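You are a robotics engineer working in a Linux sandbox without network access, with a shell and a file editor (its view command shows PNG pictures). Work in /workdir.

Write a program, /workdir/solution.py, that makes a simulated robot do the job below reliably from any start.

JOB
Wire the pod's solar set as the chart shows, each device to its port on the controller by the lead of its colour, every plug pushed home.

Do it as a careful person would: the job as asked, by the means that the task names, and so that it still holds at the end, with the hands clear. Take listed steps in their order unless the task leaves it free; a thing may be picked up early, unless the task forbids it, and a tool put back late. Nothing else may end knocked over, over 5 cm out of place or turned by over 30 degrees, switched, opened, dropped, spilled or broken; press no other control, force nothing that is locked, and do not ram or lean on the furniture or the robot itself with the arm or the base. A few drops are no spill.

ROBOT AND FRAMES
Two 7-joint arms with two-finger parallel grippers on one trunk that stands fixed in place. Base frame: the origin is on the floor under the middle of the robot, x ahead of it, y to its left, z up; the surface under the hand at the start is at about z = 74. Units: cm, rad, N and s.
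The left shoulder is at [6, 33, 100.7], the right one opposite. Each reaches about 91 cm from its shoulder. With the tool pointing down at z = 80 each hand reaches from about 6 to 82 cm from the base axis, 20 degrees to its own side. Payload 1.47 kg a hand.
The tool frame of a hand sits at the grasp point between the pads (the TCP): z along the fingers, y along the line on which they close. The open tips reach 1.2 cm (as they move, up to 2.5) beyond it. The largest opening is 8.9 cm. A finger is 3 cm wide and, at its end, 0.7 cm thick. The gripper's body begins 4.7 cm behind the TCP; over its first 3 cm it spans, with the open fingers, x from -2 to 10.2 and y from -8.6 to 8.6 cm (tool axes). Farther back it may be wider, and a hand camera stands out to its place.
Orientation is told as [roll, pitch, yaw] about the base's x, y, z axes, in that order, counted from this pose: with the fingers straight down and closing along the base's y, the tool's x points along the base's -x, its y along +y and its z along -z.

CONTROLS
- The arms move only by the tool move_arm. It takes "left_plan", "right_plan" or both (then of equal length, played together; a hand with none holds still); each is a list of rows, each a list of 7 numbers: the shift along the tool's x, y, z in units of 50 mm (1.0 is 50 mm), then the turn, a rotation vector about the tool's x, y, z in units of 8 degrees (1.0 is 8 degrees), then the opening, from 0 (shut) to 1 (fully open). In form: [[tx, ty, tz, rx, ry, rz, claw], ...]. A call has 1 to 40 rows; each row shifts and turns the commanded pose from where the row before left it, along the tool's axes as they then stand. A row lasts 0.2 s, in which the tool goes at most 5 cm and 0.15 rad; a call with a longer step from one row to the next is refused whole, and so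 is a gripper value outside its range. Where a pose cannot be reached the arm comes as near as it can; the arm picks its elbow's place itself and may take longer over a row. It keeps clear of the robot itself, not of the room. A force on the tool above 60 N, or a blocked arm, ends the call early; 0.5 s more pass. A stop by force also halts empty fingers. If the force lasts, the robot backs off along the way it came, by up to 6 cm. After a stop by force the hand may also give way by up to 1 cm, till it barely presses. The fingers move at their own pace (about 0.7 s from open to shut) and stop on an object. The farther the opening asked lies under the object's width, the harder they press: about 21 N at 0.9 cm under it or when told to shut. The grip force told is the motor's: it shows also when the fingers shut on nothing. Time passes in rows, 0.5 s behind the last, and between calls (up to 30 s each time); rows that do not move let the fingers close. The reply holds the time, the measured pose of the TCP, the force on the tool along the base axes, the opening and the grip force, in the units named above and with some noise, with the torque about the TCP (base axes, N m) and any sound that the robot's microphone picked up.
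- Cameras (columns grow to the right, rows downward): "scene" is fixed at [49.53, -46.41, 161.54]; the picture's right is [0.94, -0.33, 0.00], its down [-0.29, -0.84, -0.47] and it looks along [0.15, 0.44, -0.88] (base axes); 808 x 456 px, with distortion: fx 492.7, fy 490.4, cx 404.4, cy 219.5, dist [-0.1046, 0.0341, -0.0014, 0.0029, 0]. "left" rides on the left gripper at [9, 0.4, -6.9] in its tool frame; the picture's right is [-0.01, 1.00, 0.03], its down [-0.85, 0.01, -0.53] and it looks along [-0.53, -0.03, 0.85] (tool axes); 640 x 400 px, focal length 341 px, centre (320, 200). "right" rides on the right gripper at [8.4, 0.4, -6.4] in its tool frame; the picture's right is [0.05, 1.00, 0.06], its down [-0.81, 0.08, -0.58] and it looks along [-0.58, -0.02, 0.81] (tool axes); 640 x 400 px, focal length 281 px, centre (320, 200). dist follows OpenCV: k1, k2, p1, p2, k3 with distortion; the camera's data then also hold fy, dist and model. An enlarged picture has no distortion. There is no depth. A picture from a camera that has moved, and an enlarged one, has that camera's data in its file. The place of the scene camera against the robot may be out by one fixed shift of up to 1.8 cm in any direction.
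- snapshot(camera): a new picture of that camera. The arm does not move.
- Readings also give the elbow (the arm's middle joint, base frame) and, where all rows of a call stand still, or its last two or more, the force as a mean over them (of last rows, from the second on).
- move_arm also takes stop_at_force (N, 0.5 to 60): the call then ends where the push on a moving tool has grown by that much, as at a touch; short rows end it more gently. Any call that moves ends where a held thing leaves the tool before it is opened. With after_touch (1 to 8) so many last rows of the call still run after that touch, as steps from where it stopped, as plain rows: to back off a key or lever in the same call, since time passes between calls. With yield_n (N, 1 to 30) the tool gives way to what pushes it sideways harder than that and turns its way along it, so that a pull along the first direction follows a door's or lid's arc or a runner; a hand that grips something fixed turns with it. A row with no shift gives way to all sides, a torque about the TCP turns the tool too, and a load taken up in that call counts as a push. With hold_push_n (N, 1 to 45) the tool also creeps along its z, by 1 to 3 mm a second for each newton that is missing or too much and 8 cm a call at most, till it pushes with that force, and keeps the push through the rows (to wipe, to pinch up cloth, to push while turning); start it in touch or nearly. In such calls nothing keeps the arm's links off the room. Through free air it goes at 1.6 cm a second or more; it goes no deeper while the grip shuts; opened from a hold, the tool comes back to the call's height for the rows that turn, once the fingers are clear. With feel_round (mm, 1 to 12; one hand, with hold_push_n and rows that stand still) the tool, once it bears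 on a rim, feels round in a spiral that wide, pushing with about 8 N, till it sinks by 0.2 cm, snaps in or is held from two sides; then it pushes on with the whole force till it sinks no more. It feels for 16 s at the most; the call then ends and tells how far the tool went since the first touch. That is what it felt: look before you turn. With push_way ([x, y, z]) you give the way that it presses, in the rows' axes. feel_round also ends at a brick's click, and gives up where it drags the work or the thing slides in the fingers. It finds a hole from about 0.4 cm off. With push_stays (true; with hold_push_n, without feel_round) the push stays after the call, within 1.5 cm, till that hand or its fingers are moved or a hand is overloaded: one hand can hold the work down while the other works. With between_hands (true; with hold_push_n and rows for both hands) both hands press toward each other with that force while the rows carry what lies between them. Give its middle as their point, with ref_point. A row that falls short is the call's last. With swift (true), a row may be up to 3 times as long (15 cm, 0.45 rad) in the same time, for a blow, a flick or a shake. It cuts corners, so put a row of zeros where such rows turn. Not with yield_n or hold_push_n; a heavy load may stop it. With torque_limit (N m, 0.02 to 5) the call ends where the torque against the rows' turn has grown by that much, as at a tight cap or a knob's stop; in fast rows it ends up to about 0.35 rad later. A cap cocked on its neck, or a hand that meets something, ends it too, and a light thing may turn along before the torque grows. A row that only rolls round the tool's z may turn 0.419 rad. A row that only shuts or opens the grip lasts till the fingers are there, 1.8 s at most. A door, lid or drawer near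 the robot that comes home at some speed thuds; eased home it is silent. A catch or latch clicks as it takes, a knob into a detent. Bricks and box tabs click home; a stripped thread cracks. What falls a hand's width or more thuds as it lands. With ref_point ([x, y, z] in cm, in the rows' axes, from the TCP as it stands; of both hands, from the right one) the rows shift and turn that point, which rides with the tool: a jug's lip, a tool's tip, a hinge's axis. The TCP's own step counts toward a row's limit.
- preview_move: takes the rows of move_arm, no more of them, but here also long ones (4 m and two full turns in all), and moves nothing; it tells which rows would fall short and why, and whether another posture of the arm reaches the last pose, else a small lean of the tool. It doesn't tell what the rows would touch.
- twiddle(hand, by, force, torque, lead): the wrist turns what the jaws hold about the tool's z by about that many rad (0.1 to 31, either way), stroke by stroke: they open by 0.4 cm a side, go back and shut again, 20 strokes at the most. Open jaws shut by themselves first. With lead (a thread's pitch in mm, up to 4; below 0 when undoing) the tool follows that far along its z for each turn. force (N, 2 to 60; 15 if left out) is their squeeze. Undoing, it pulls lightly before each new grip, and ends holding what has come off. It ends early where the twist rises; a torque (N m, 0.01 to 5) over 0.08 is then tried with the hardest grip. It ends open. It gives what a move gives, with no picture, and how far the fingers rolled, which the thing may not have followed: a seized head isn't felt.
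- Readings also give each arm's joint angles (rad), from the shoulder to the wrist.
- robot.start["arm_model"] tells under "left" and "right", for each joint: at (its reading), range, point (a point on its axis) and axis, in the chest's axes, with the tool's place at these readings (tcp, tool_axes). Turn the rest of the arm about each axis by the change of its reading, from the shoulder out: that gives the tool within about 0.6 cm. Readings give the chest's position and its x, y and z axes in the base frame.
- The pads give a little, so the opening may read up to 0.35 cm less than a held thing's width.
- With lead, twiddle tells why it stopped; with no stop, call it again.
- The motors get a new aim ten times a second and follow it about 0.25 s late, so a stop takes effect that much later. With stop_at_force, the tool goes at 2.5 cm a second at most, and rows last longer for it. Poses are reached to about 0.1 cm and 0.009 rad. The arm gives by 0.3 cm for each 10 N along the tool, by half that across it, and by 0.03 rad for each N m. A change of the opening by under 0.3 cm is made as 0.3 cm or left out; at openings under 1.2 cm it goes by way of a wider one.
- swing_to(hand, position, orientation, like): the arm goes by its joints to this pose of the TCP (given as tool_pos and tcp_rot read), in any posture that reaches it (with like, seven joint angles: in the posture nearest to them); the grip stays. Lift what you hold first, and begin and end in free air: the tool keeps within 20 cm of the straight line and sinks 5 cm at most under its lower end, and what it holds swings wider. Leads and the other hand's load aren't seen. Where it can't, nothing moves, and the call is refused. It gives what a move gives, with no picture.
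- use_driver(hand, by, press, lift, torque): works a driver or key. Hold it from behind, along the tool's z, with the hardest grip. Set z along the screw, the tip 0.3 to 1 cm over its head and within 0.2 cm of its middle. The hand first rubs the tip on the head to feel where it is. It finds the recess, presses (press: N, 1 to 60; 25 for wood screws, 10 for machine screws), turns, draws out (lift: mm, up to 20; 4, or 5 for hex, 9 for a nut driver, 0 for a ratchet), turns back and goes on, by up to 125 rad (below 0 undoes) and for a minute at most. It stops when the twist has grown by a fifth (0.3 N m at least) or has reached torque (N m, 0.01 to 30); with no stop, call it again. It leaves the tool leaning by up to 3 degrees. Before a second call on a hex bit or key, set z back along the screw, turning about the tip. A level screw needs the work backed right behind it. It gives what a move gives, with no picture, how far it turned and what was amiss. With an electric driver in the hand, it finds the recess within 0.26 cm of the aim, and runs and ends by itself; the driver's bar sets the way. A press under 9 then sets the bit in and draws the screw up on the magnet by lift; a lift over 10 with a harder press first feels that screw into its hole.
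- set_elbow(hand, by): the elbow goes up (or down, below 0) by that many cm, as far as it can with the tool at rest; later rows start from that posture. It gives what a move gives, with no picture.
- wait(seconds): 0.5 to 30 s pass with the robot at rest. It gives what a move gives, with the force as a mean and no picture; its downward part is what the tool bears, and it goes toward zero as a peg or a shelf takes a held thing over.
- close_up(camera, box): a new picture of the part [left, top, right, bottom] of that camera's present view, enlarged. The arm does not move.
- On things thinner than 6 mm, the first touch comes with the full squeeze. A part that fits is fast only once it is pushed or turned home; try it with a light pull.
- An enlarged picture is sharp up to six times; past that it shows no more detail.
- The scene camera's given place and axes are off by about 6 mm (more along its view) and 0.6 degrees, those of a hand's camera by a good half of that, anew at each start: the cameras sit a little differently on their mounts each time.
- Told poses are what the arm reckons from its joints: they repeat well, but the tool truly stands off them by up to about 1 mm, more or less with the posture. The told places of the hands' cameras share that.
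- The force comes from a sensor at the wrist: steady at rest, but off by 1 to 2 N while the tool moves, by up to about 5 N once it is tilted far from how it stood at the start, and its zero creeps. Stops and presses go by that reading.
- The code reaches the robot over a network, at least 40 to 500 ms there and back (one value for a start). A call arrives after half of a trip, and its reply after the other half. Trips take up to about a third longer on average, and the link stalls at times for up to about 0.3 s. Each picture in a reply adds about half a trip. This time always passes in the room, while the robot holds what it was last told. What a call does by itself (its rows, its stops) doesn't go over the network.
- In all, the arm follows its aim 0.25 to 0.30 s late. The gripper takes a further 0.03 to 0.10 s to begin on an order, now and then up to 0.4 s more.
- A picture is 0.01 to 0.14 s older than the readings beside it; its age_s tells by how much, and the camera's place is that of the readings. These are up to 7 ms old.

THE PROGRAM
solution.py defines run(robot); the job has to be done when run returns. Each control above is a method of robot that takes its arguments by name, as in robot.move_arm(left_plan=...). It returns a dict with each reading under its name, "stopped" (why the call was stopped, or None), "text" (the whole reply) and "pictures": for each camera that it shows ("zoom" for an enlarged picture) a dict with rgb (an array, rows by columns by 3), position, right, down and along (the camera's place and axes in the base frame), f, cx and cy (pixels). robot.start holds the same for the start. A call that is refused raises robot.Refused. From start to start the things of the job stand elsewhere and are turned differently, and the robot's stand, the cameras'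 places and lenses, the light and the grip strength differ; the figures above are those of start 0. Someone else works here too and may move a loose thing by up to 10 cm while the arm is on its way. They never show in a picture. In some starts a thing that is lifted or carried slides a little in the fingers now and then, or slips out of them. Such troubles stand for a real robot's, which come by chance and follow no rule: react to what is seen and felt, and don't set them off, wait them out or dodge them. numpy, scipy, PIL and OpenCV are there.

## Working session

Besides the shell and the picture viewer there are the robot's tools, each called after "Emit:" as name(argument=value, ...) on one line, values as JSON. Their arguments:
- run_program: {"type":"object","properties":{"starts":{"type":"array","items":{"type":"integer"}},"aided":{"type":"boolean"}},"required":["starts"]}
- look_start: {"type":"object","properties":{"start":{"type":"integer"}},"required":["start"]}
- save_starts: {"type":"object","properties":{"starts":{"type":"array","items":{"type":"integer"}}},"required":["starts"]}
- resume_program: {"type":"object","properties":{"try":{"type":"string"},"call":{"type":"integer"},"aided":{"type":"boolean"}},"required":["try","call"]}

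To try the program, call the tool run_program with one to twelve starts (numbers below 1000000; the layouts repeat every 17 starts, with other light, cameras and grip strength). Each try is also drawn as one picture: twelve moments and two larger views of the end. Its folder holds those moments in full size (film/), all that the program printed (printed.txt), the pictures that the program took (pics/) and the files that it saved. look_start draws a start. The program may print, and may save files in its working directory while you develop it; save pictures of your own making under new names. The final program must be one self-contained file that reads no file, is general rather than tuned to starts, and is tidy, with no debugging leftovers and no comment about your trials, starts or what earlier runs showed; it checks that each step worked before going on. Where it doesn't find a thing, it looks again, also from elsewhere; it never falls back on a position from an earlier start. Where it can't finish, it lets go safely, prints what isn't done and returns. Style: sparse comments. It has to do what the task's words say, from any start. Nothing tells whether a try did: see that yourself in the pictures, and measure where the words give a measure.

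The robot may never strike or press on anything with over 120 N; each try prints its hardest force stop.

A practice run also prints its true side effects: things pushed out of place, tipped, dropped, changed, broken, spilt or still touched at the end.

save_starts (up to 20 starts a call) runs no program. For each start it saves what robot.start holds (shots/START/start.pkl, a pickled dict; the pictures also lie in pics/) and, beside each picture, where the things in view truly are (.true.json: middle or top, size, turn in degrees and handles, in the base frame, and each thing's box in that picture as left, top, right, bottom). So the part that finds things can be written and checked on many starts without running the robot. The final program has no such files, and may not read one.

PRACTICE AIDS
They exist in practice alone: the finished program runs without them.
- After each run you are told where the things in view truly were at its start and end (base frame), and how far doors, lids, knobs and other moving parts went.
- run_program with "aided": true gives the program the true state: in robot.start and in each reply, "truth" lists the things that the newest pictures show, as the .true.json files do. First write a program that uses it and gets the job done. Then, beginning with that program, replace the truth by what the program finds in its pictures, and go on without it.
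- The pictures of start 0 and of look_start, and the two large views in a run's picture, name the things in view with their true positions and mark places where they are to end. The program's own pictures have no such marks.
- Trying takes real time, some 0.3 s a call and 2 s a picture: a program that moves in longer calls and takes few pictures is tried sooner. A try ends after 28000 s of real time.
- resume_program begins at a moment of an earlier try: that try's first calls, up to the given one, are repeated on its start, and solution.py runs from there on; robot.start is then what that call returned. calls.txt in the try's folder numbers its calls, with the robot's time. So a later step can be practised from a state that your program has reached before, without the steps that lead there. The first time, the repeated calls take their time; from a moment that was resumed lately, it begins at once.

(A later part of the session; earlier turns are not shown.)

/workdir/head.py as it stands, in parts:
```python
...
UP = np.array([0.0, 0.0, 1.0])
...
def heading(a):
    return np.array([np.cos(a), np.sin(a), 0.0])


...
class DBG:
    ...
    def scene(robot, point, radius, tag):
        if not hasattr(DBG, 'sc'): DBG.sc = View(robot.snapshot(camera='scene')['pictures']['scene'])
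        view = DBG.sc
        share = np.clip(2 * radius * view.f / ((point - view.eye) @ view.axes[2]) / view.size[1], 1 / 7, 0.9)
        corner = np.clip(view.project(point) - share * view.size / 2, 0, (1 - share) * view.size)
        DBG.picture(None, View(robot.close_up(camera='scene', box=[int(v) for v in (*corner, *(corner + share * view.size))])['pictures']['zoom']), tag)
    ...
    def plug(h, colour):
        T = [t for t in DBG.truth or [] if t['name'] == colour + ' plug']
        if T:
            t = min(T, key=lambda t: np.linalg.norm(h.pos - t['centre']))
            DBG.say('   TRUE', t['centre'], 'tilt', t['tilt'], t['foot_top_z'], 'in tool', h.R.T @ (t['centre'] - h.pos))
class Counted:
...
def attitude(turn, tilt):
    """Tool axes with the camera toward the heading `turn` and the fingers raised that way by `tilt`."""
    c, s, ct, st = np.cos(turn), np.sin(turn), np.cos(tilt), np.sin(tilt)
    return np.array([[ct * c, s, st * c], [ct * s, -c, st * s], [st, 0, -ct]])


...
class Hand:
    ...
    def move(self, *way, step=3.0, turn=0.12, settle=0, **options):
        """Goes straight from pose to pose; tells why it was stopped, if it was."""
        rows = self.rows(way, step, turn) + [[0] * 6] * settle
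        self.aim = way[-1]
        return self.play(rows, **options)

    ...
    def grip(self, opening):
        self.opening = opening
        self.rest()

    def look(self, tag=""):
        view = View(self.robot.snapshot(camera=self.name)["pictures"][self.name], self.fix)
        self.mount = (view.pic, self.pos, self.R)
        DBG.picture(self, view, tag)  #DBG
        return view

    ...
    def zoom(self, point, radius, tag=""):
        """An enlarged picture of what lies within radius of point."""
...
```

```bash
cd /workdir && cat src/d_survey.py src/dbg.py src/x_aided.py build.py lg off.py mont.py crop.py
```

```text
# Where the sockets lie along the board, roughly, in port spacings to the left of port 3: the ports, then the devices.
SOCKET_PLACES = np.array([2, 1, 0, -1, -2, 8.75, 4.97, -4.26, -6.63, -9.0])
SOCKET_HEIGHT = 3.85


def adjust(hands, sightings, sockets):
    """Fits the sockets' places and the errors of both camera mounts to all sightings."""
    def misfit(x):
        fixes, points = dict(zip(hands, x[:12].reshape(2, 6))), x[12:].reshape(-1, 3)
        pixels = [(View(pic, fixes[hand]).project(points[which]) - at).ravel() / 0.3 for hand, pic, which, at in sightings]
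        level = (points[:, 2] - points[:5, 2].mean()) / 0.2
        return np.concatenate([*pixels, x[:12] / np.tile([0.35] * 3 + [0.007] * 3, 2), level, (points - sockets).ravel() / 5])

    x = least_squares(misfit, np.r_[hands[0].fix, hands[1].fix, sockets.ravel()], loss="soft_l1", x_scale="jac", max_nfev=30).x
    hands[0].fix, hands[1].fix = x[:6], x[6:12]
    return x[12:].reshape(-1, 3)


class Board:
    def __init__(self, sockets):
        self.sockets = sockets
        self.centre = sockets[2]
        self.turn = bearing(sockets[0] - sockets[4]) - np.pi / 2
        self.ahead, self.left = heading(self.turn), heading(self.turn + np.pi / 2)
        self.table = sockets[:, 2].mean() - SOCKET_HEIGHT

    def point(self, front, left, height):
        return np.r_[(self.centre - front * self.ahead + left * self.left)[:2], self.table + height]

    def front_of(self, points):
        return (self.centre - points) @ self.ahead

    def left_of(self, points):
        return (points - self.centre) @ self.left


def park(hand):
    place = np.array([37, 29 * hand.side, 107.0])
    if np.linalg.norm(hand.pos - place) > 1 or abs(hand.angles[0]) > 0.1:
        hand.swing(place, attitude(0, 0.35))


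def survey(hands):
    """Finds the ten sockets from many sides, which also tells how the cameras truly sit."""
    for hand in hands:
        park(hand)
    board, views = None, []
    for hand in hands:
        for x, y, tilt in ((57, 3, 0.6), (52, 12, 0.55), (55, -4, 0.9), (62, 8, 0.4)):
            hand.swing(np.array([x, y * hand.side, 102.0]), attitude(0.15 * hand.side, tilt))
            views.append((hand, hand.look("board").pic))
            ports = find_ports(View(views[-1][1]), 74 + SOCKET_HEIGHT)
            if board is None and ports is not None:
                board = Board(ports[2] + np.outer(SOCKET_PLACES, ports[0] - ports[4]) / 4)
            if board:
                break
        else:
            raise Setback("the controller isn't in sight")
        for out, turn, tilt, distance in ((0, 0.2, 1.2, 24), (26, 0.65, 1.2, 24), (28, 0.5, 0.7, 28),
                                          (16, 1.2, 0.25, 27), (14, 0, 0.35, 27), (16, -1.2, 0.25, 27)):
            R = attitude(turn * hand.side, tilt)
            for front in (0, 3, 6, 9):
                pos = hand.facing(board.point(front, out * hand.side, SOCKET_HEIGHT), R, distance)
                if hand.posture(pos, R) is not None:
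                    hand.swing(pos, R)
                    views.append((hand, hand.look("board").pic))
                    break
        park(hand)
    sockets = board.sockets
    for reach in (1.6, 1.4, 0.3):
        sightings = []
        for hand, pic in views:
            view = View(pic, hand.fix)
            holes = {k: find_hole(view, guess, reach, 0.88) for k, guess in enumerate(sockets) if view.sees(guess, 8)}
            which = [k for k in holes if holes[k] is not None]
            if which:
                sightings.append((hand, pic, which, view.project([holes[k] for k in which])))
        sockets = adjust(hands, sightings, sockets)
    counts = np.bincount(np.concatenate([s[2] for s in sightings]), minlength=len(sockets))
    DBG.say("sockets", counts, sockets.T, hands[0].fix, hands[1].fix)  #DBG
    if counts.min() == 0:
        raise Setback("a socket isn't in sight")
    return Board(sockets)


import pickle, time, atexit, os
np.set_printoptions(precision=2, suppress=True, linewidth=220)
class DBG:
    n = 0; calls = 0; truth = None; t = 0
    @staticmethod
    def first(): return pickle.load(open('/workdir/shots/0/start.pkl', 'rb'))
    @staticmethod
    def say(*a):
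        with open('log.txt', 'a') as f: print('[%d]' % DBG.calls, *a, file=f)
    @staticmethod
    def reply(h, r, tag):
        DBG.say(tag, h.name[0].upper(), h.pos, np.degrees(h.angles).round(1), 'F', h.force, 'w', h.width, r[h.name + '_grasp_force'], 't', r['time_s'], 'q', h.joints)
        for l in r['text'].split('\n'):
            if not l.startswith(('left_', 'right_', 'time_s', 'chest')) and 'joints allow' not in l and 'so far' not in l: DBG.say('     >', l)
    @staticmethod
    def picture(h, view, tag, **more):
        name = 'p%04d_%s_%s' % (DBG.calls, h.name if h else 'scene', tag)
        d = {k: v for k, v in view.pic.items() if k != 'rgb'}
        if h: d.update(fix=h.fix, tool=(h.pos, h.R), width=h.width, cam=h.name)
        d.update(truth=DBG.truth, **more)
        cv2.imwrite(name + '.png', view.rgb[..., ::-1]); pickle.dump(d, open(name + '.pkl', 'wb'))
    @staticmethod
    def scene(robot, point, radius, tag):
        if not hasattr(DBG, 'sc'): DBG.sc = View(robot.snapshot(camera='scene')['pictures']['scene'])
        view = DBG.sc
        share = np.clip(2 * radius * view.f / ((point - view.eye) @ view.axes[2]) / view.size[1], 1 / 7, 0.9)
        corner = np.clip(view.project(point) - share * view.size / 2, 0, (1 - share) * view.size)
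        DBG.picture(None, View(robot.close_up(camera='scene', box=[int(v) for v in (*corner, *(corner + share * view.size))])['pictures']['zoom']), tag)
    @staticmethod
    def plug(h, colour):
        T = [t for t in DBG.truth or [] if t['name'] == colour + ' plug']
        if T:
            t = min(T, key=lambda t: np.linalg.norm(h.pos - t['centre']))
            DBG.say('   TRUE', t['centre'], 'tilt', t['tilt'], t['foot_top_z'], 'in tool', h.R.T @ (t['centre'] - h.pos))
class Counted:
    def __init__(s, r): s.r = r; s.start = r.start; s.Refused = r.Refused; DBG.truth = r.start.get('truth')
    def __getattr__(s, k):
        def f(**kw):
            DBG.calls += 1
            r = getattr(s.r, k)(**kw); DBG.truth = r.get('truth') or DBG.truth
            return r
        return f


LEAN=np.radians(15)
TIP=2.46
GIVE=np.array([0.027,0.075])
WIRING={'red':(6,0),'yellow':(5,1),'blue':(2,8),'green':(3,9),'purple':(4,7)}
def true_plugs(colour):
    o=[]
    for t in DBG.truth:
        if t['name']==colour+' plug':
            c=np.array(t['centre']); L=[t for t in DBG.truth if t['name']==colour+' lead'][0]
            e=min(L['corners'],key=lambda e:np.linalg.norm(e-c)); o.append((c,unit(c-e),t['size'][2]/4.4))
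    return o
def push(h,tip,socket,R,colour):
    G=socket-R@tip
    h.move((G+0.4*UP,R),step=0.5,settle=3); F0=h.force.copy()
    e=h.pos-h.aim[0]
    h.move((G-0.35*UP,R),step=0.15,settle=2); DBG.say('depth',(G-h.pos),h.force-F0); DBG.plug(h,colour)
    F=h.force-F0
    h.move((h.aim[0]+[F[0]*0.04,F[1]*0.04,-0.15],R),settle=2)
    P=h.pos.copy(); down=-UP-0.35*heading(h.angles[0]); snapped=False
    for i in range(12):
        e=(P-h.pos)*[1,1,0]
        h.move((h.aim[0]+e+0.35*down,R@h.R.T@h.aim[1]),step=0.12,settle=2); DBG.say('depth',(G-h.pos),h.force-F0); DBG.plug(h,colour)
        if snapped or (h.force-F0)[2]>28: break
        snapped='snap' in h.text
    h.move((h.pos,h.R),step=0.5,settle=2)
    return snapped
def run(robot):
    robot=Counted(robot)
    hands=[Hand(robot,n) for n in SIDE]
    board=survey(hands)
    for colour in ('red','purple','green','blue','yellow'):
      for h,k in sorted(zip(hands,WIRING[colour]),key=lambda a:a[1]):
        h.opening=WIDEST
        h.swing(board.point(19,14*h.side,30),attitude(0,0.5)); h.rest(); h.look('over')
        T=[t for t in true_plugs(colour) if t[1][2]>-0.8]
        c,d,sc=max(T,key=lambda t:t[0][1]*h.side); DBG.say('PLUG',colour,c,d)
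        d=unit(d*[1,1,0])
        if board.front_of(c)<6.2:
            R=attitude(bearing(-d),0); P=np.r_[c[:2],board.table+TIP]
            h.swing(P+9*UP,R); h.grip(2.4); h.move((P+1.8*UP,R)); h.move((P,R),step=0.1,stop_at_force=3); DBG.say('board touch',h.pos-P)
            h.move((h.pos+0.1*UP,R),(h.pos+0.1*UP-3*board.ahead,R),step=0.5); h.move((h.aim[0]+9*UP,R)); h.look('swept')
            c,d,sc=min(true_plugs(colour),key=lambda t:np.linalg.norm(t[0]-c)); DBG.say('PLUG',colour,c,d); d=unit(d*[1,1,0])
        R=attitude(bearing(-d),-LEAN)
        B=c+d*(1.3*sc-0.25); B[2]=board.table+3*np.sin(LEAN)
        P=B-R@[-1.5,0,TIP]
        h.swing(P+11*UP,R); h.grip(2.2); h.look('pre'); h.zoom(c,3,'pre')
        h.move((P+3*UP,R)); h.zoom(c,2.5,'low')
        h.move((P+0.7*UP,R)); h.move((P-0.5*UP,R),step=0.08,stop_at_force=3); DBG.say('touch',h.pos-P)
        h.move((h.pos+0.1*UP,R)); h.grip(0); DBG.plug(h,colour)
        ct=h.R.T@(c-h.pos); ct[1]=0; dt=np.array([-np.cos(LEAN),0,np.sin(LEAN)]); tip=ct+dt*2.2*sc
        S=board.sockets[k]
        for a in np.radians(np.arange(0,60,5)):
            R2=attitude(board.turn+a*h.side,np.pi/2-LEAN); G=S-R2@tip; stage=G-10*heading(board.turn+a*h.side)+5*UP
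            qs=[h.posture(p,R2) for p in (G,stage)]
            if all(q is not None and q[4]>-2.6 and q[6]<2.88 for q in qs): break
        psi=board.turn+a*h.side
        lift=h.pos+10*UP-board.ahead*max(0,13-board.front_of(c))
        h.move((h.pos+4*UP,R),(lift,R),step=1.5)
        h.swing(lift*0.7+stage*0.3+3*UP,attitude(psi,0.35))
        h.swing(stage,R2)
        h.move((G+2*UP,R2),step=1.5); h.look('hover'); h.zoom(h.pos+h.R@ct,2.2,'held'); DBG.plug(h,colour); DBG.say('expected',ct)
        DBG.scene(robot,board.point(8,0,5),32,'hover')
        ok=push(h,tip,S,R2,colour)
        print(colour,k,ok)
        h.grip(2.4); h.move((h.aim[0]-5*h.R[:,2],R2),step=1.5); h.zoom(S+UP,3,'out'); DBG.plug(h,colour)
        h.move((stage-4*h.R[:,2],R2))
        h.swing(board.point(24,14*h.side,28),attitude(0.3*h.side,0.5)); park(h)
import sys,re,glob
parts=sys.argv[1:]
fs=['src/a_view.py','src/dbg.py']+sorted(glob.glob('src/[b-w]_*.py'))+parts
s=''.join(open(f).read() for f in fs)
open('solution.py','w').write(s); open('head.py','w').write(s)
#!/bin/bash
D=${1:-$(ls -d runs/*/ | tail -1)}; sed 's/ t [0-9.]* q.*//' $D/log.txt | cut -c1-300
import pickle,types,os
import numpy as np
def fake(mod,name='right',s=0):
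    mod.DBG.say=staticmethod(lambda *a:None)
    return mod.Hand(types.SimpleNamespace(start=pickle.load(open(f'/workdir/shots/{s}/start.pkl','rb'))),name)
import sys
from PIL import Image, ImageDraw
def mont(files, out, cols=2, scale=1.0):
    ims=[Image.open(f).convert('RGB') for f in files]
    ims=[i.resize((int(i.width*scale),int(i.height*scale)),Image.LANCZOS) for i in ims]
    w=max(i.width for i in ims); h=max(i.height for i in ims)
    W=Image.new('RGB',(w*cols,h*((len(ims)+cols-1)//cols)))
    for k,i in enumerate(ims):
        ImageDraw.Draw(i).text((3,2),files[k].split('/')[-1][:-4],fill=(255,0,255))
        W.paste(i,(w*(k%cols),h*(k//cols)))
    W.save(out)
if __name__=='__main__':
    mont(sys.argv[4:],sys.argv[1],int(sys.argv[2]),float(sys.argv[3]))
import sys
from PIL import Image, ImageDraw
out,cols,size=sys.argv[1],int(sys.argv[2]),int(sys.argv[3]); F=sys.argv[4:]
w=int(size*0.8)
W=Image.new('RGB',(w*cols,size*((len(F)+cols-1)//cols)))
for k,f in enumerate(F):
    i=Image.open(f).convert('RGB'); i=i.crop((i.width//2-160,0,i.width//2+160,i.height)).resize((w,size),Image.LANCZOS)
    ImageDraw.Draw(i).text((2,1),f.split('/')[-1][1:-4],fill=(255,0,255)); W.paste(i,(w*(k%cols),size*(k//cols)))
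W.save(out)
```

View /workdir/start0/pics/000_scene.png

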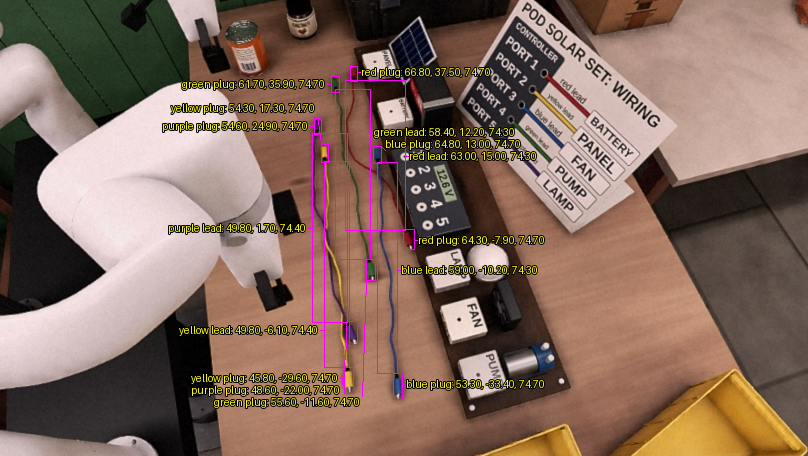

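```bash
cd /workdir && ls runs/008_start11 | grep png | tr '\n' ' '; ls shots/0 shots/0/pics; cat shots/0/pics/*scene.true.json | head -c 6000
```

```text
film.png p0004_left_board.png p0006_left_board.png p0008_left_board.png p0010_left_board.png p0012_left_board.png p0014_left_board.png p0016_left_board.png p0019_right_board.png p0021_right_board.png p0023_right_board.png p0025_right_board.png p0027_right_board.png p0029_right_board.png p0031_right_board.png p0035_right_over.png p0038_right_pre.png p0039_right_pre.png p0041_right_low.png p0050_right_hover.png p0051_right_held.png p0053_scene_hover.png p0065_right_out.png p0071_left_over.png p0074_left_pre.png p0075_left_pre.png p0077_left_low.png p0086_left_hover.png p0087_left_held.png p0088_scene_hover.png p0101_left_out.png p0107_left_over.png p0110_left_pre.png p0111_left_pre.png p0113_left_low.png p0122_left_hover.png p0123_left_held.png p0124_scene_hover.png p0137_left_out.png p0143_right_over.png p0146_right_pre.png p0147_right_pre.png p0149_right_low.png p0158_right_hover.png p0159_right_held.png p0160_scene_hover.png p0171_right_out.png p0177_left_over.png p0180_left_pre.png p0181_left_pre.png p0183_left_low.png p0192_left_hover.png p0193_left_held.png p0194_scene_hover.png p0207_left_out.png p0213_right_over.png p0216_right_pre.png p0217_right_pre.png p0219_right_low.png p0228_right_hover.png p0229_right_held.png p0230_scene_hover.png p0243_right_out.png p0249_left_over.png p0252_left_pre.png p0253_left_pre.png p0255_left_low.png p0264_left_hover.png p0265_left_held.png p0266_scene_hover.png p0278_left_out.png p0284_right_over.png p0287_right_pre.png p0288_right_pre.png p0290_right_low.png p0299_right_hover.png p0300_right_held.png p0301_scene_hover.png p0315_right_out.png p0321_right_over.png p0324_right_pre.png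 p0325_right_pre.png p0327_right_low.png p0336_right_hover.png p0337_right_held.png p0338_scene_hover.png p0350_right_out.png p0356_left_over.png p0359_left_pre.png p0360_left_pre.png p0362_left_low.png p0371_left_hover.png p0372_left_held.png p0373_scene_hover.png p0385_left_out.png shots/0:
pics
start.pkl

shots/0/pics:
000_left.json
000_left.png
000_left.true.json
000_right.json
000_right.png
000_right.true.json
000_scene.json
000_scene.png
000_scene.true.json
{"time_s": 0.0, "things": [{"name": "yellow lead", "centre": [49.8, -6.1, 74.4], "corners": [[53.9, 15.3, 74.7], [53.9, 15.3, 74.7], [46.1, -27.6, 74.7], [46.1, -27.6, 74.7]], "top_z": 74.8, "box": [324, 161, 349, 367]}, {"name": "yellow plug", "centre": [54.3, 17.3, 74.7], "size": [1.3, 1.3, 4.4], "yaw": 169.0, "tilt": 90, "foot_top_z": [73.9, 75.4], "box": [321, 144, 328, 162]}, {"name": "yellow plug", "centre": [45.8, -29.6, 74.7], "size": [1.3, 1.3, 4.4], "yaw": -10.0, "tilt": 90, "foot_top_z": [73.9, 75.4], "box": [344, 367, 353, 393]}, {"name": "red lead", "centre": [63.0, 15.0, 74.3], "corners": [[64.4, -5.9, 74.7], [66.1, 35.6, 74.7], [66.1, 35.6, 74.7], [64.4, -5.9, 74.7]], "top_z": 74.7, "box": [345, 80, 405, 230]}, {"name": "red plug", "centre": [66.8, 37.5, 74.7], "size": [1.3, 1.3, 4.4], "yaw": -17.0, "tilt": 90, "foot_top_z": [74.0, 75.4], "box": [350, 66, 357, 81]}, {"name": "red plug", "centre": [64.3, -7.9, 74.7], "size": [1.3, 1.3, 4.4], "yaw": 175.0, "tilt": 90, "foot_top_z": [74.0, 75.4], "box": [403, 229, 414, 249]}, {"name": "purple lead", "centre": [49.8, 1.7, 74.4], "corners": [[53.9, 23.1, 74.7], [53.9, 23.1, 74.7], [48.4, -20.0, 74.7], [48.4, -20.0, 74.7]], "top_z": 74.8, "box": [312, 133, 347, 322]}, {"name": "purple plug", "centre": [54.6, 24.9, 74.7], "size": [1.3, 1.3, 4.4], "yaw":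 -22.0, "tilt": 90, "foot_top_z": [73.9, 75.4], "box": [314, 118, 321, 134]}, {"name": "purple plug", "centre": [48.6, -22.0, 74.7], "size": [1.3, 1.3, 4.4], "yaw": -176.0, "tilt": 90, "foot_top_z": [73.9, 75.4], "box": [346, 321, 357, 345]}, {"name": "blue lead", "centre": [59.0, -10.2, 74.3], "corners": [[64.3, 11.1, 74.7], [64.3, 11.1, 74.7], [53.8, -31.4, 74.7], [53.8, -31.4, 74.7]], "top_z": 74.7, "box": [377, 162, 397, 373]}, {"name": "blue plug", "centre": [64.8, 13.0, 74.7], "size": [1.3, 1.3, 4.4], "yaw": -125.0, "tilt": 90, "foot_top_z": [74.0, 75.4], "box": [373, 146, 381, 163]}, {"name": "blue plug", "centre": [53.3, -33.4, 74.7], "size": [1.3, 1.3, 4.4], "yaw": 129.0, "tilt": 90, "foot_top_z": [74.0, 75.4], "box": [393, 373, 402, 399]}, {"name": "green lead", "centre": [58.4, 12.2, 74.3], "corners": [[61.4, 33.9, 74.7], [61.4, 33.9, 74.7], [55.8, -9.6, 74.7], [55.8, -9.6, 74.7]], "top_z": 74.7, "box": [335, 89, 370, 259]}, {"name": "green plug", "centre": [61.7, 35.9, 74.7], "size": [1.3, 1.3, 4.4], "yaw": 16.0, "tilt": 90, "foot_top_z": [74.0, 75.4], "box": [331, 76, 339, 92]}, {"name": "green plug", "centre": [55.6, -11.6, 74.7], "size": [1.3, 1.3, 4.4], "yaw": -3.0, "tilt": 90, "foot_top_z": [74.0, 75.4], "box": [366, 259, 375, 280]}, {"name": "water bottle", "centre": [41.4, -46.5, 84.0], "size": [6.0, 6.0, 20.0], "yaw": -101.0, "tilt": 0, "foot_top_z": [74.0, 94.0]}]}
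```

```bash
cd /workdir && R=runs/008_start11; python3 mont.py v/a.png 3 0.8 $R/p0035_right_over.png $R/p0038_right_pre.png $R/p0039_right_pre.png $R/p0041_right_low.png $R/p0050_right_hover.png $R/p0051_right_held.png $R/p0065_right_out.png $R/p0356_left_over.png $R/p0373_scene_hover.png; ls $R/film | head -20
```

```text
00_0s.png
01_35s.png
02_58s.png
03_86s.png
04_112s.png
05_159s.png
06_197s.png
07_277s.png
08_342s.png
09_472s.png
10_554s.png
11_619s.png
```

View /workdir/v/a.png

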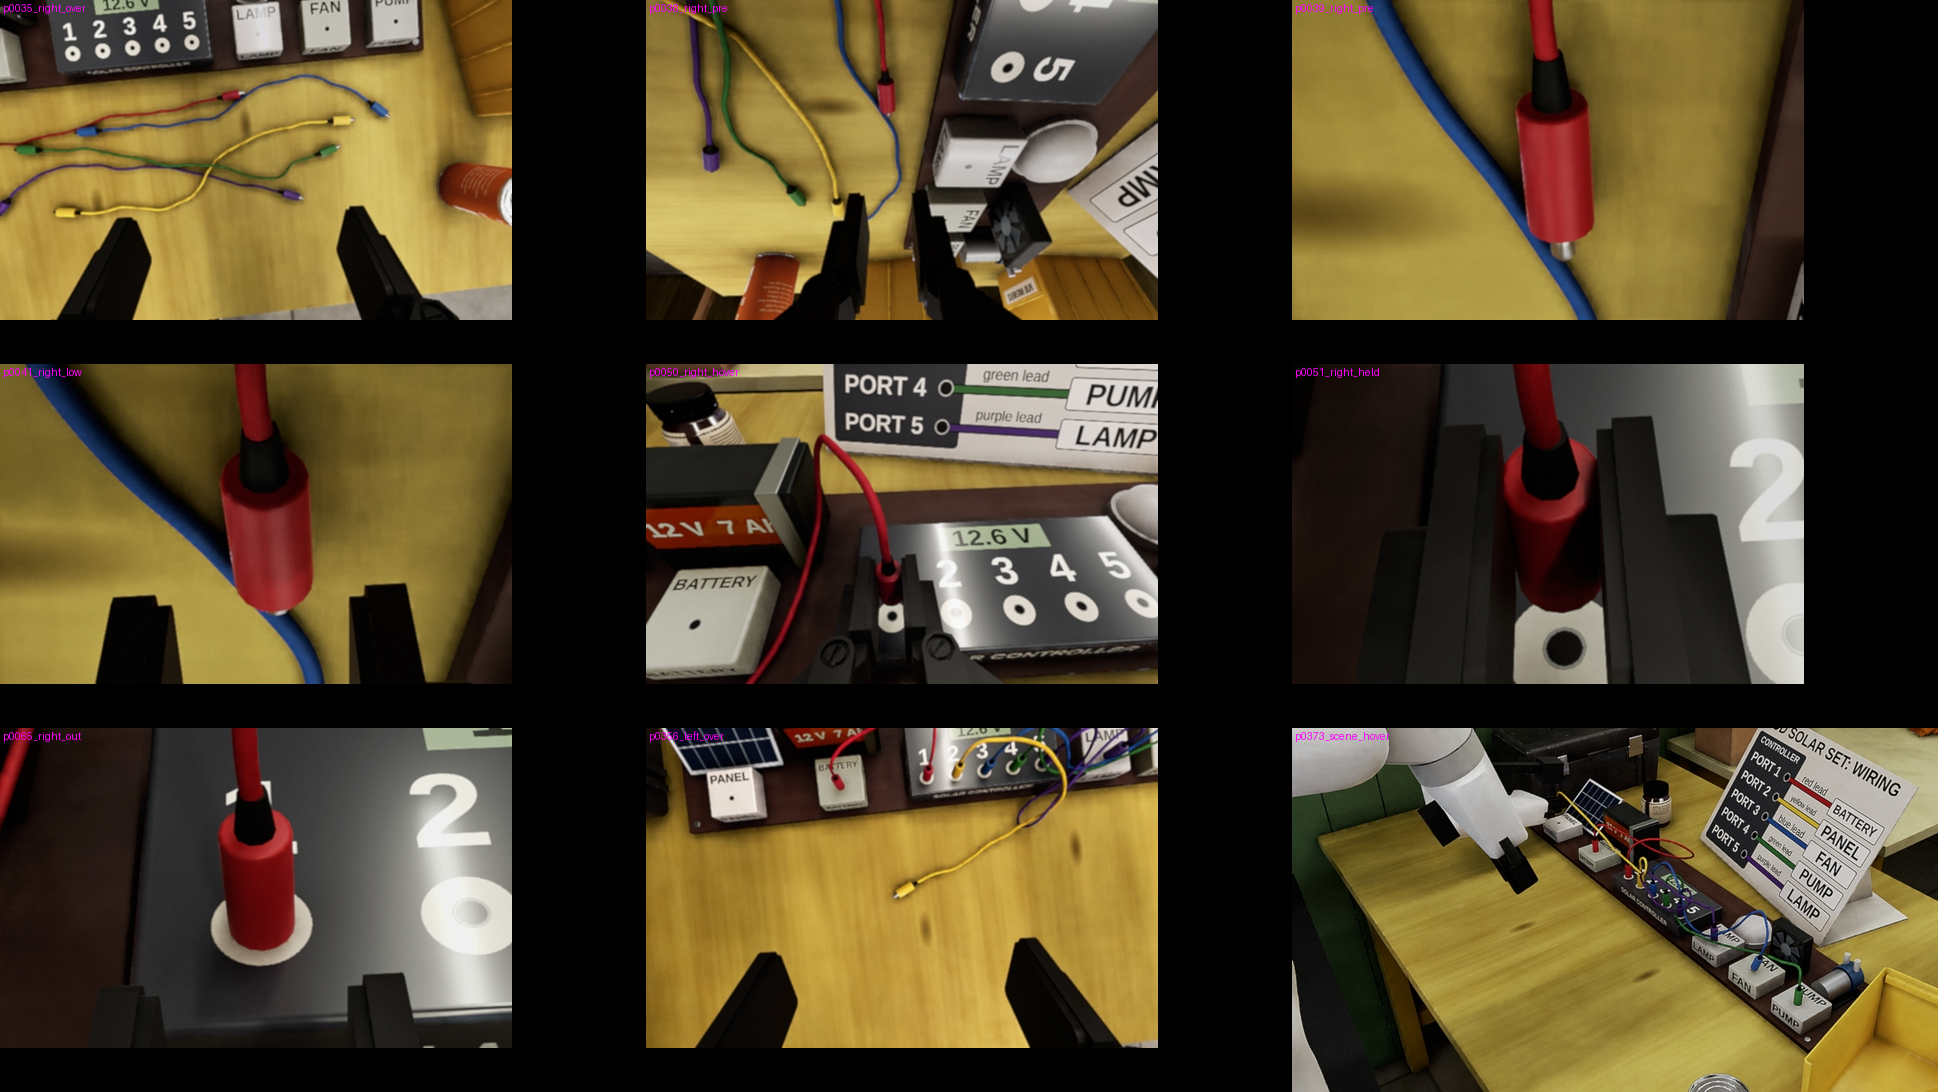

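View /workdir/runs/008_start11/film.png

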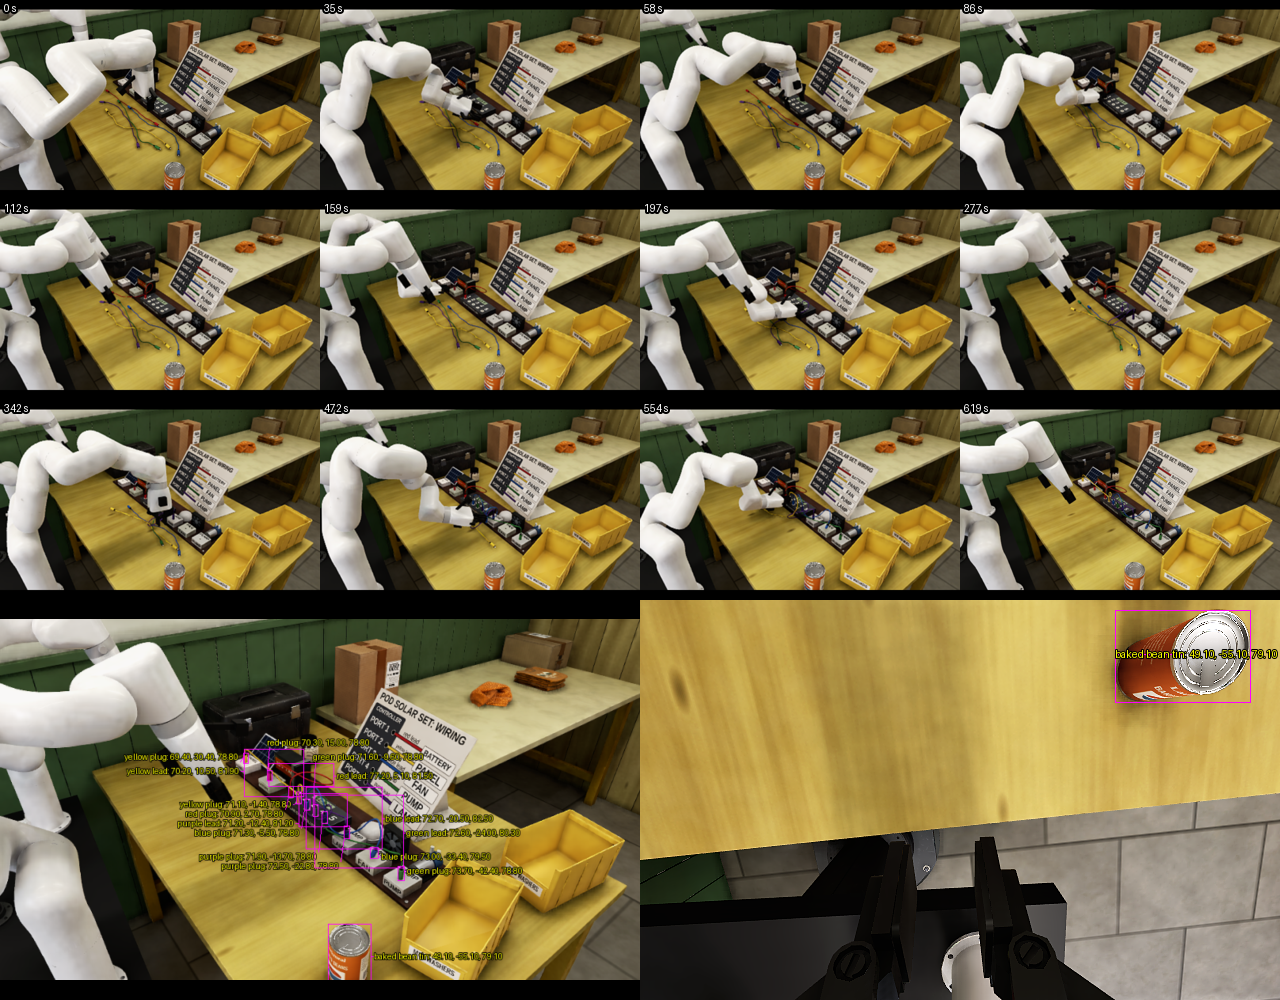

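```bash
cd /workdir && R=runs/008_start11; python3 crop.py v/a.png 10 240 $(ls $R/*_pre.png | awk 'NR%2==0') $R/*_low.png $R/*_held.png $R/*_out.png
cat > t_d.py <<'E'
import json,glob,numpy as np
for s in sorted(int(p.split('/')[1]) for p in glob.glob('shots/*')):
    T={}
    for f in glob.glob(f'shots/{s}/pics/*.true.json'):
        for t in json.load(open(f))['things']: T[(t['name'],tuple(t['centre']))]=t
    P=np.array([t['centre'] for t in T.values() if 'plug' in t['name']])
    o=[]
    for t in T.values():
        if 'plug' in t['name'] or 'lead' in t['name']: continue
        d=np.linalg.norm(P[:,:2]-t['centre'][:2],axis=1).min()-max(t['size'][:2])/2
        o.append('%s %s h%.0f d%.1f'%(t['name'][:10],np.round(t['centre'][:2]).astype(int),t['size'][2],d))
    print(s,len(P),P[:,1].min(),P[:,1].max(),' | '.join(o))
E
python3 t_d.py
```

```text
0 10 -33.4 37.5 water bott [ 41 -46] h20 d14.5
1 10 -31.2 41.0 
2 10 -33.1 34.7 chutney ja [42 39] h10 d15.1
3 9 -46.6 29.7 parts bin [ 69 -63] h13 d6.5 | wiring cha [ 96 -17] h27 d10.8
4 10 -23.0 37.9 
5 10 -27.5 47.2 tea caddy [ 37 -48] h14 d18.5
6 10 -38.8 32.4 firewood l [ 43 -54] h24 d17.8
7 10 -40.3 32.3 poncho box [36 53] h18 d18.3
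8 10 -35.4 35.2 
9 10 -39.2 34.7 
10 10 -31.3 39.8 firewood l [ 44 -51] h24 d15.4
11 10 -41.5 28.7 baked bean [ 49 -55] h11 d15.0
12 10 -41.2 28.0 tea caddy [41 49] h14 d16.7
13 10 -51.9 24.5 tea caddy [54 46] h14 d19.0
14 10 -30.8 41.7 
15 10 -42.4 22.4 
16 10 -31.2 45.5 
17 10 -33.4 37.5 water bott [ 42 -46] h20 d14.4
18 10 -31.2 41.3 fudge box [ 34 -50] h15 d17.2
19 10 -33.0 34.7 chutney ja [42 39] h10 d15.1
20 10 -46.6 29.6 baked bean [ 38 -51] h11 d16.1
21 10 -23.0 38.1 tea caddy [54 59] h14 d18.4
22 10 -27.3 47.3 tea caddy [ 37 -48] h14 d18.5
23 10 -38.8 32.4 firewood l [ 43 -54] h24 d17.8
24 10 -40.3 32.3 
25 10 -35.5 35.0 
26 10 -39.3 34.8 
27 10 -31.2 39.8 firewood l [ 44 -51] h24 d15.5
28 10 -41.3 28.7 firewood l [ 49 -58] h24 d15.8
29 10 -41.3 28.1 
30 10 -51.9 24.5 
31 10 -30.8 41.7 
32 10 -42.4 22.4 poncho box [49 43] h18 d15.0
33 10 -30.2 45.5 
45 10 -41.3 28.7 firewood l [ 49 -58] h24 d15.7
62 10 -41.6 28.7 firewood l [ 49 -58] h24 d15.8
79 10 -41.8 28.7 firewood l [ 49 -58] h24 d15.8
```

View /workdir/v/a.png

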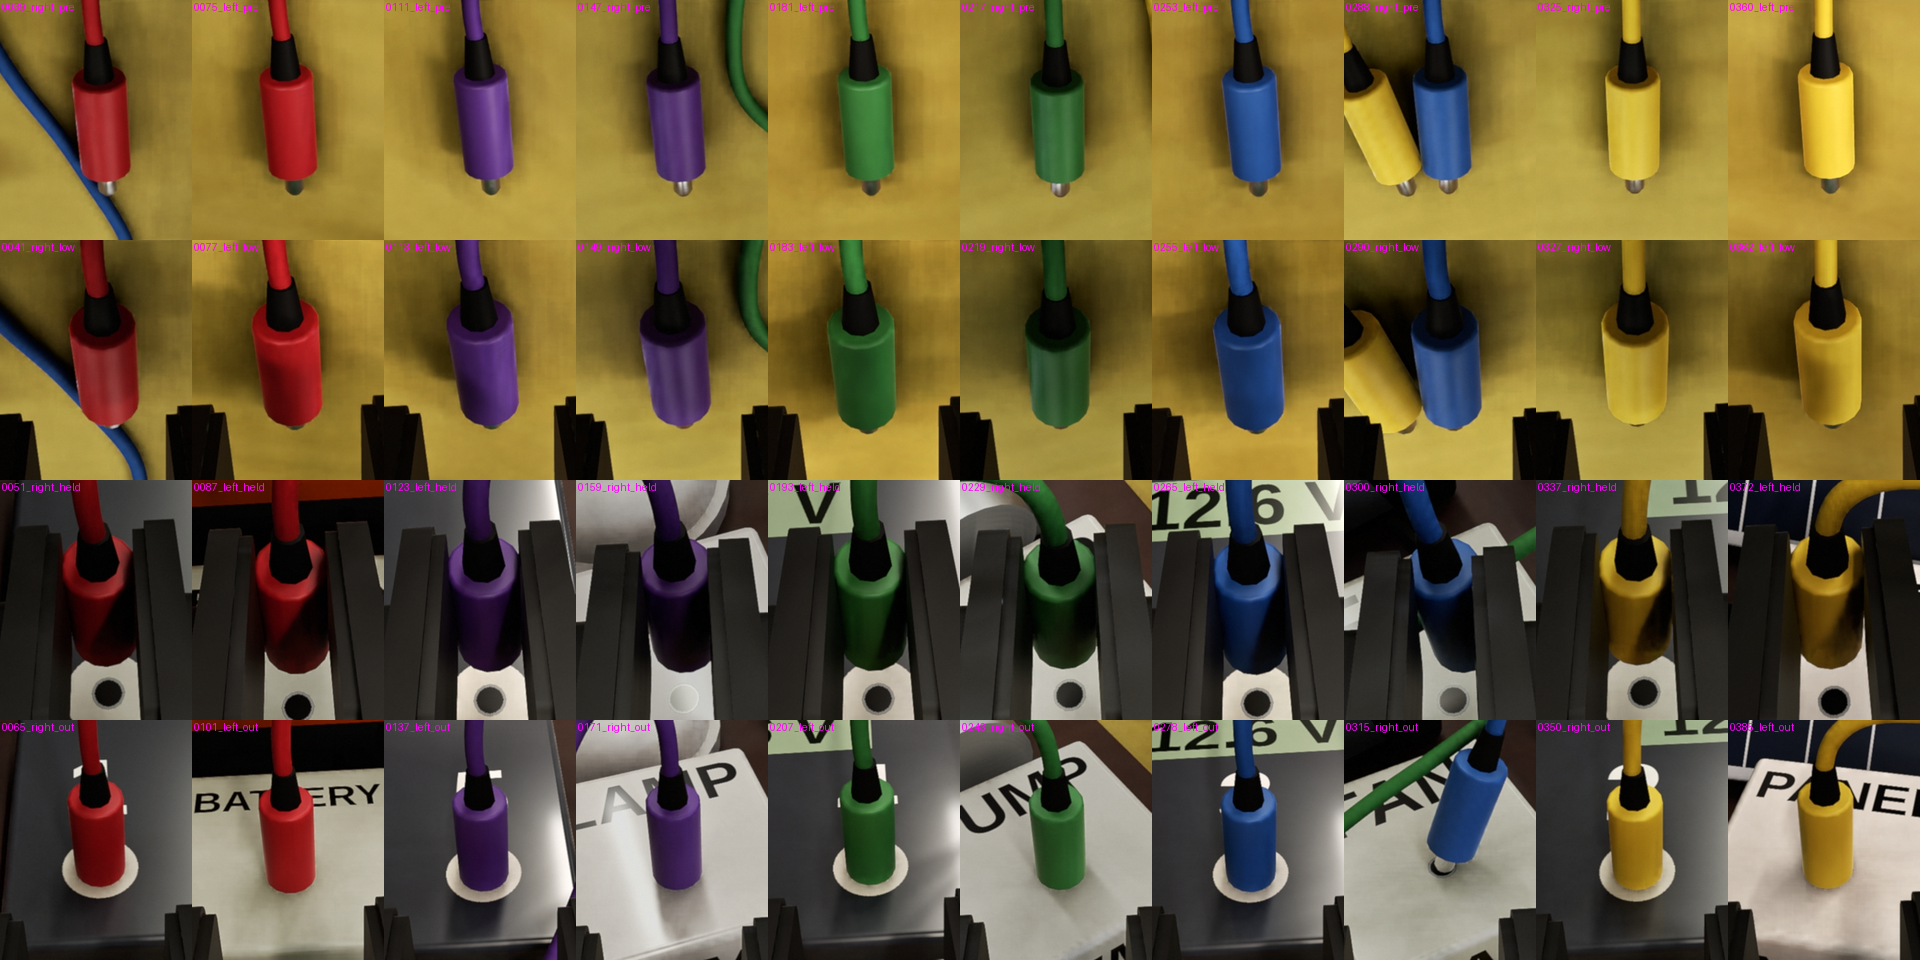

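```bash
cd /workdir && ./lg runs/008_start11 | awk -F'[][]' '$2>=32 && $2<=66' | cut -c1-220; grep -A4 sockets runs/008_start11/log.txt; sed -n 45,56p runs/008_start11/calls.txt | cut -c1-150
```

```text
[32] swing R [ 37.01 -29.03 107.02] [-0.2 20. ] F [-0.3 -0.1  0.1] w 8.89 0.0
[32] sockets [11  9  9  9  9  5  9  8  7  5] [[ 70.92  71.16  71.39  71.63  71.86  69.52  70.36  72.57  73.01  73.68]
[33] swing R [ 53.15 -20.64 103.7 ] [-0.2 28.8] F [-0.4  0.   0.2] w 8.89 0.1
[34]  R [ 53.16 -20.54 103.72] [-0.2 28.7] F [-0.6  0.   0.3] w 8.89 0.1
[35] PLUG red [ 64.9 -18.5  74.3] [ 0.15 -0.99  0.  ]
[36] swing R [ 64.74 -17.51  87.45] [ 98.6 -14.9] F [0.4 0.3 0.2] w 8.89 0.1
[37]  R [ 64.74 -17.52  87.45] [ 98.5 -14.9] F [0.4 0.3 0.2] w 2.2 0.2
[40]  R [ 64.73 -17.45  79.46] [ 98.5 -14.9] F [0.3 0.1 0. ] w 2.2 0.1
[42]  R [ 64.77 -17.47  77.16] [ 98.5 -14.9] F [0.3 0.2 0. ] w 2.2 0.0
[43]  R [ 64.78 -17.45  76.45] [ 98.5 -14.9] F [0.4 0.2 0.4] w 2.2 0.1
[43]      > stopped in row 13 (right hand): the force on the tool changed by as much as was asked; the commanded pose now lies on the row's line, as far along as the tool got
[43] touch [0.03 0.03 0.01]
[44]  R [ 64.77 -17.44  76.57] [ 98.5 -14.9] F [0.4 0.2 0.1] w 2.2 0.1
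[45]  R [ 64.78 -17.45  76.58] [ 98.5 -14.9] F [0.3 0.1 0.2] w 1.3 23.2
[45]    TRUE [65.0, -18.5, 74.3] tilt 90 [73.6, 75.0] in tool [-0.45  0.06  2.48]
[46]  R [ 58.91 -17.79  86.58] [ 98.5 -14.9] F [ 0.3  0.3 -0.4] w 1.3 22.9
[47] swing R [ 58.9  -11.9   89.34] [ 3.3 20.2] F [-0.4  0.1 -0.2] w 1.3 22.8
[48] swing R [58.64  2.   85.76] [ 3.3 74.9] F [-2.2  0.2  1. ] w 1.3 22.7
[49]  R [68.68  2.53 82.77] [ 3.2 74.9] F [-2.5  0.4  1. ] w 1.3 22.9
[51]    TRUE [70.9, 2.7, 81.7] tilt 1 [79.5, 83.9] in tool [-0.45 -0.05  2.43]
[51] expected [-0.43  0.    2.47]
[54]  R [68.65  2.54 81.19] [ 3.3 74.9] F [-2.3  0.2  1. ] w 1.3 22.8
[55]  R [68.65  2.59 80.59] [ 3.2 75. ] F [-3.3  0.   4. ] w 1.3 22.4
[55] depth [-0.   -0.06  0.17] [-1.  -0.2  3. ]
[55]    TRUE [70.9, 2.7, 79.5] tilt 1 [77.3, 81.7] in tool [-0.47  0.01  2.46]
[56]  R [68.64  2.58 80.54] [ 3.3 75.2] F [-2.7  0.6  4.6] w 1.3 22.9
[57]  R [68.62  2.56 80.45] [ 3.1 75.4] F [-3.  -0.1  7.1] w 1.3 23.0
[57] depth [ 0.03 -0.03  0.31] [-0.7 -0.3  6.1]
[57]    TRUE [70.9, 2.7, 79.4] tilt 1 [77.1, 81.6] in tool [-0.44 -0.01  2.48]
[58]  R [68.62  2.58 80.35] [ 3.1 75.4] F [-1.9  0.2  9.4] w 1.3 22.4
[58] depth [ 0.03 -0.05  0.41] [0.4 0.  8.4]
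[58]    TRUE [70.9, 2.7, 79.3] tilt 0 [77.1, 81.5] in tool [-0.44  0.    2.47]
[59]  R [68.61  2.57 80.29] [ 3.3 75.2] F [-2.5 -0.9 11.8] w 1.3 23.0
[59] depth [ 0.04 -0.04  0.47] [-0.2 -1.1 10.8]
[59]    TRUE [70.9, 2.7, 79.2] tilt 1 [77.0, 81.4] in tool [-0.47  0.    2.5 ]
[60]  R [68.59  2.56 79.92] [ 3.4 75.3] F [-0.9  0.5 11.3] w 1.3 23.3
[60]      > heard: snap
[60] depth [ 0.06 -0.03  0.84] [ 1.4  0.3 10.3]
[60]    TRUE [70.9, 2.7, 78.8] tilt 1 [76.6, 81.1] in tool [-0.5  -0.    2.52]
[61]  R [68.58  2.58 79.87] [ 3.1 75.2] F [-2.1 -0.9 15. ] w 1.3 23.0
[61] depth [ 0.07 -0.05  0.89] [ 0.2 -1.1 14. ]
[61]    TRUE [70.9, 2.7, 78.8] tilt 0 [76.6, 81.0] in tool [-0.44  0.01  2.52]
[62]  R [68.57  2.58 79.87] [ 3.  75.3] F [-1.1  0.9  0. ] w 1.3 22.7
[63]  R [68.56  2.57 79.95] [ 3.1 75.3] F [-2.2  0.3  1.1] w 2.38 0.0
[64]  R [63.72  2.28 81.23] [ 3.4 75.2] F [-2.2  0.2  1.3] w 2.38 0.0
[65]    TRUE [70.9, 2.7, 78.8] tilt 0 [76.6, 81.0] in tool [-0.52  0.01  7.57]
[66]  R [54.75  1.63 86.83] [ 3.4 75.2] F [-2.2  0.3  0.9] w 2.38 0.0
[32] sockets [11  9  9  9  9  5  9  8  7  5] [[ 70.92  71.16  71.39  71.63  71.86  69.52  70.36  72.57  73.01  73.68]
 [  2.66  -1.46  -5.55  -9.64 -13.74  30.44  14.95 -23.   -32.7  -42.47]
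 [ 77.5   77.52  77.53  77.53  77.53  77.48  77.51  77.55  77.53  77.55]] [-0.01  0.23  0.68  0.01 -0.   -0.  ] [ 0.29 -0.08 -0.1   0.    0.   -0.  ]
[33] swing R [ 53.15 -20.64 103.7 ] [-0.2 28.8] F [-0.4  0.   0.2] w 8.89 0.1 t 52.9 q [ 0.08 -0.3   0.2   2.33 -0.13  0.63  0.38]
[34]  R [ 53.16 -20.54 103.72] [-0.2 28.7] F [-0.6  0.   0.3] w 8.89 0.1 t 55.0 q [ 0.08 -0.3   0.2   2.33 -0.13  0.63  0.38]
45 68.7 s move_arm
46 71.2 s move_arm
47 74.0 s swing_to
48 77.4 s swing_to
49 79.6 s move_arm
50 79.7 s snapshot
51 80.0 s close_up
52 80.2 s snapshot
53 80.5 s close_up
54 82.7 s move_arm
55 84.8 s move_arm
56 86.2 s move_arm
```

```bash
cd /workdir && cat > src/x_exp1.py <<'E'


LEAN=np.radians(15)
def run(robot):
    robot=Counted(robot)
    h=Hand(robot,'right'); h.opening=0; R=attitude(np.radians(3.3),np.radians(75))
    G=np.array([68.65,2.54,80.76])
    h.look('a')
    for o in [(0,0),(.15,0),(.25,0),(.35,0),(.5,0),(-.15,0),(-.25,0),(-.35,0),(-.5,0),(0,.15),(0,.25),(0,.35),(0,.5),(0,-.25),(0,-.35)]:
        P=G+[*o,0]
        h.move((h.aim[0]*[1,1,0]+[0,0,G[2]+1],R),(P+1*UP,R),(P+0.4*UP,R),step=0.5,settle=3); F0=h.force.copy(); p0=h.pos-G
        h.move((P-0.45*UP,R),step=0.15,settle=3); print(o,p0,h.pos-G,h.force-F0); DBG.plug(h,'red')
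    h.move((h.aim[0]*[1,1,0]+[0,0,G[2]+1],R),(G+1*UP,R),(G+0.4*UP,R),step=0.5,settle=3); F0=h.force.copy()
    h.move((G-0.7*UP-0.1*heading(0),R),step=0.15,settle=3); print('half',h.pos-G,h.force-F0)
    h.move((h.pos,h.R),settle=2); h.grip(2.2); DBG.plug(h,'red')
    S=np.array([70.92,2.66,77.5])
    P=S+(0.55+2.65+0.25)*UP-R@[-1.5,0,1.8]
    h.move((h.aim[0]*[1,1,0]+[0,0,P[2]],R),(P,R),step=1); h.zoom(S+3*UP,2.5,'sh'); h.grip(0); h.zoom(S+3*UP,2.5,'sh'); DBG.plug(h,'red'); F0=h.force.copy()
    DBG.scene(robot,S+3*UP,5,'sh')
    P=h.pos.copy()
    for i in range(10):
        e=(P-h.pos)*[1,1,0]
        h.move((h.aim[0]+e+0.35*(-UP-0.35*heading(0.06)),R@h.R.T@h.aim[1]),step=0.12,settle=2); print(h.pos-P,h.force-F0,h.width,'snap' in h.text); DBG.plug(h,'red')
        if (h.force-F0)[2]>32: break
    h.zoom(S+3*UP,2.5,'sh');DBG.scene(robot,S+3*UP,5,'sh')
    h.move((h.pos,h.R),step=0.5,settle=2); h.grip(2.4); h.move((h.aim[0]-5*h.R[:,2],R),step=1.5); h.zoom(S+UP,3,'out'); DBG.plug(h,'red')
E
python3 build.py src/x_exp1.py
```

```text
(no output)
```

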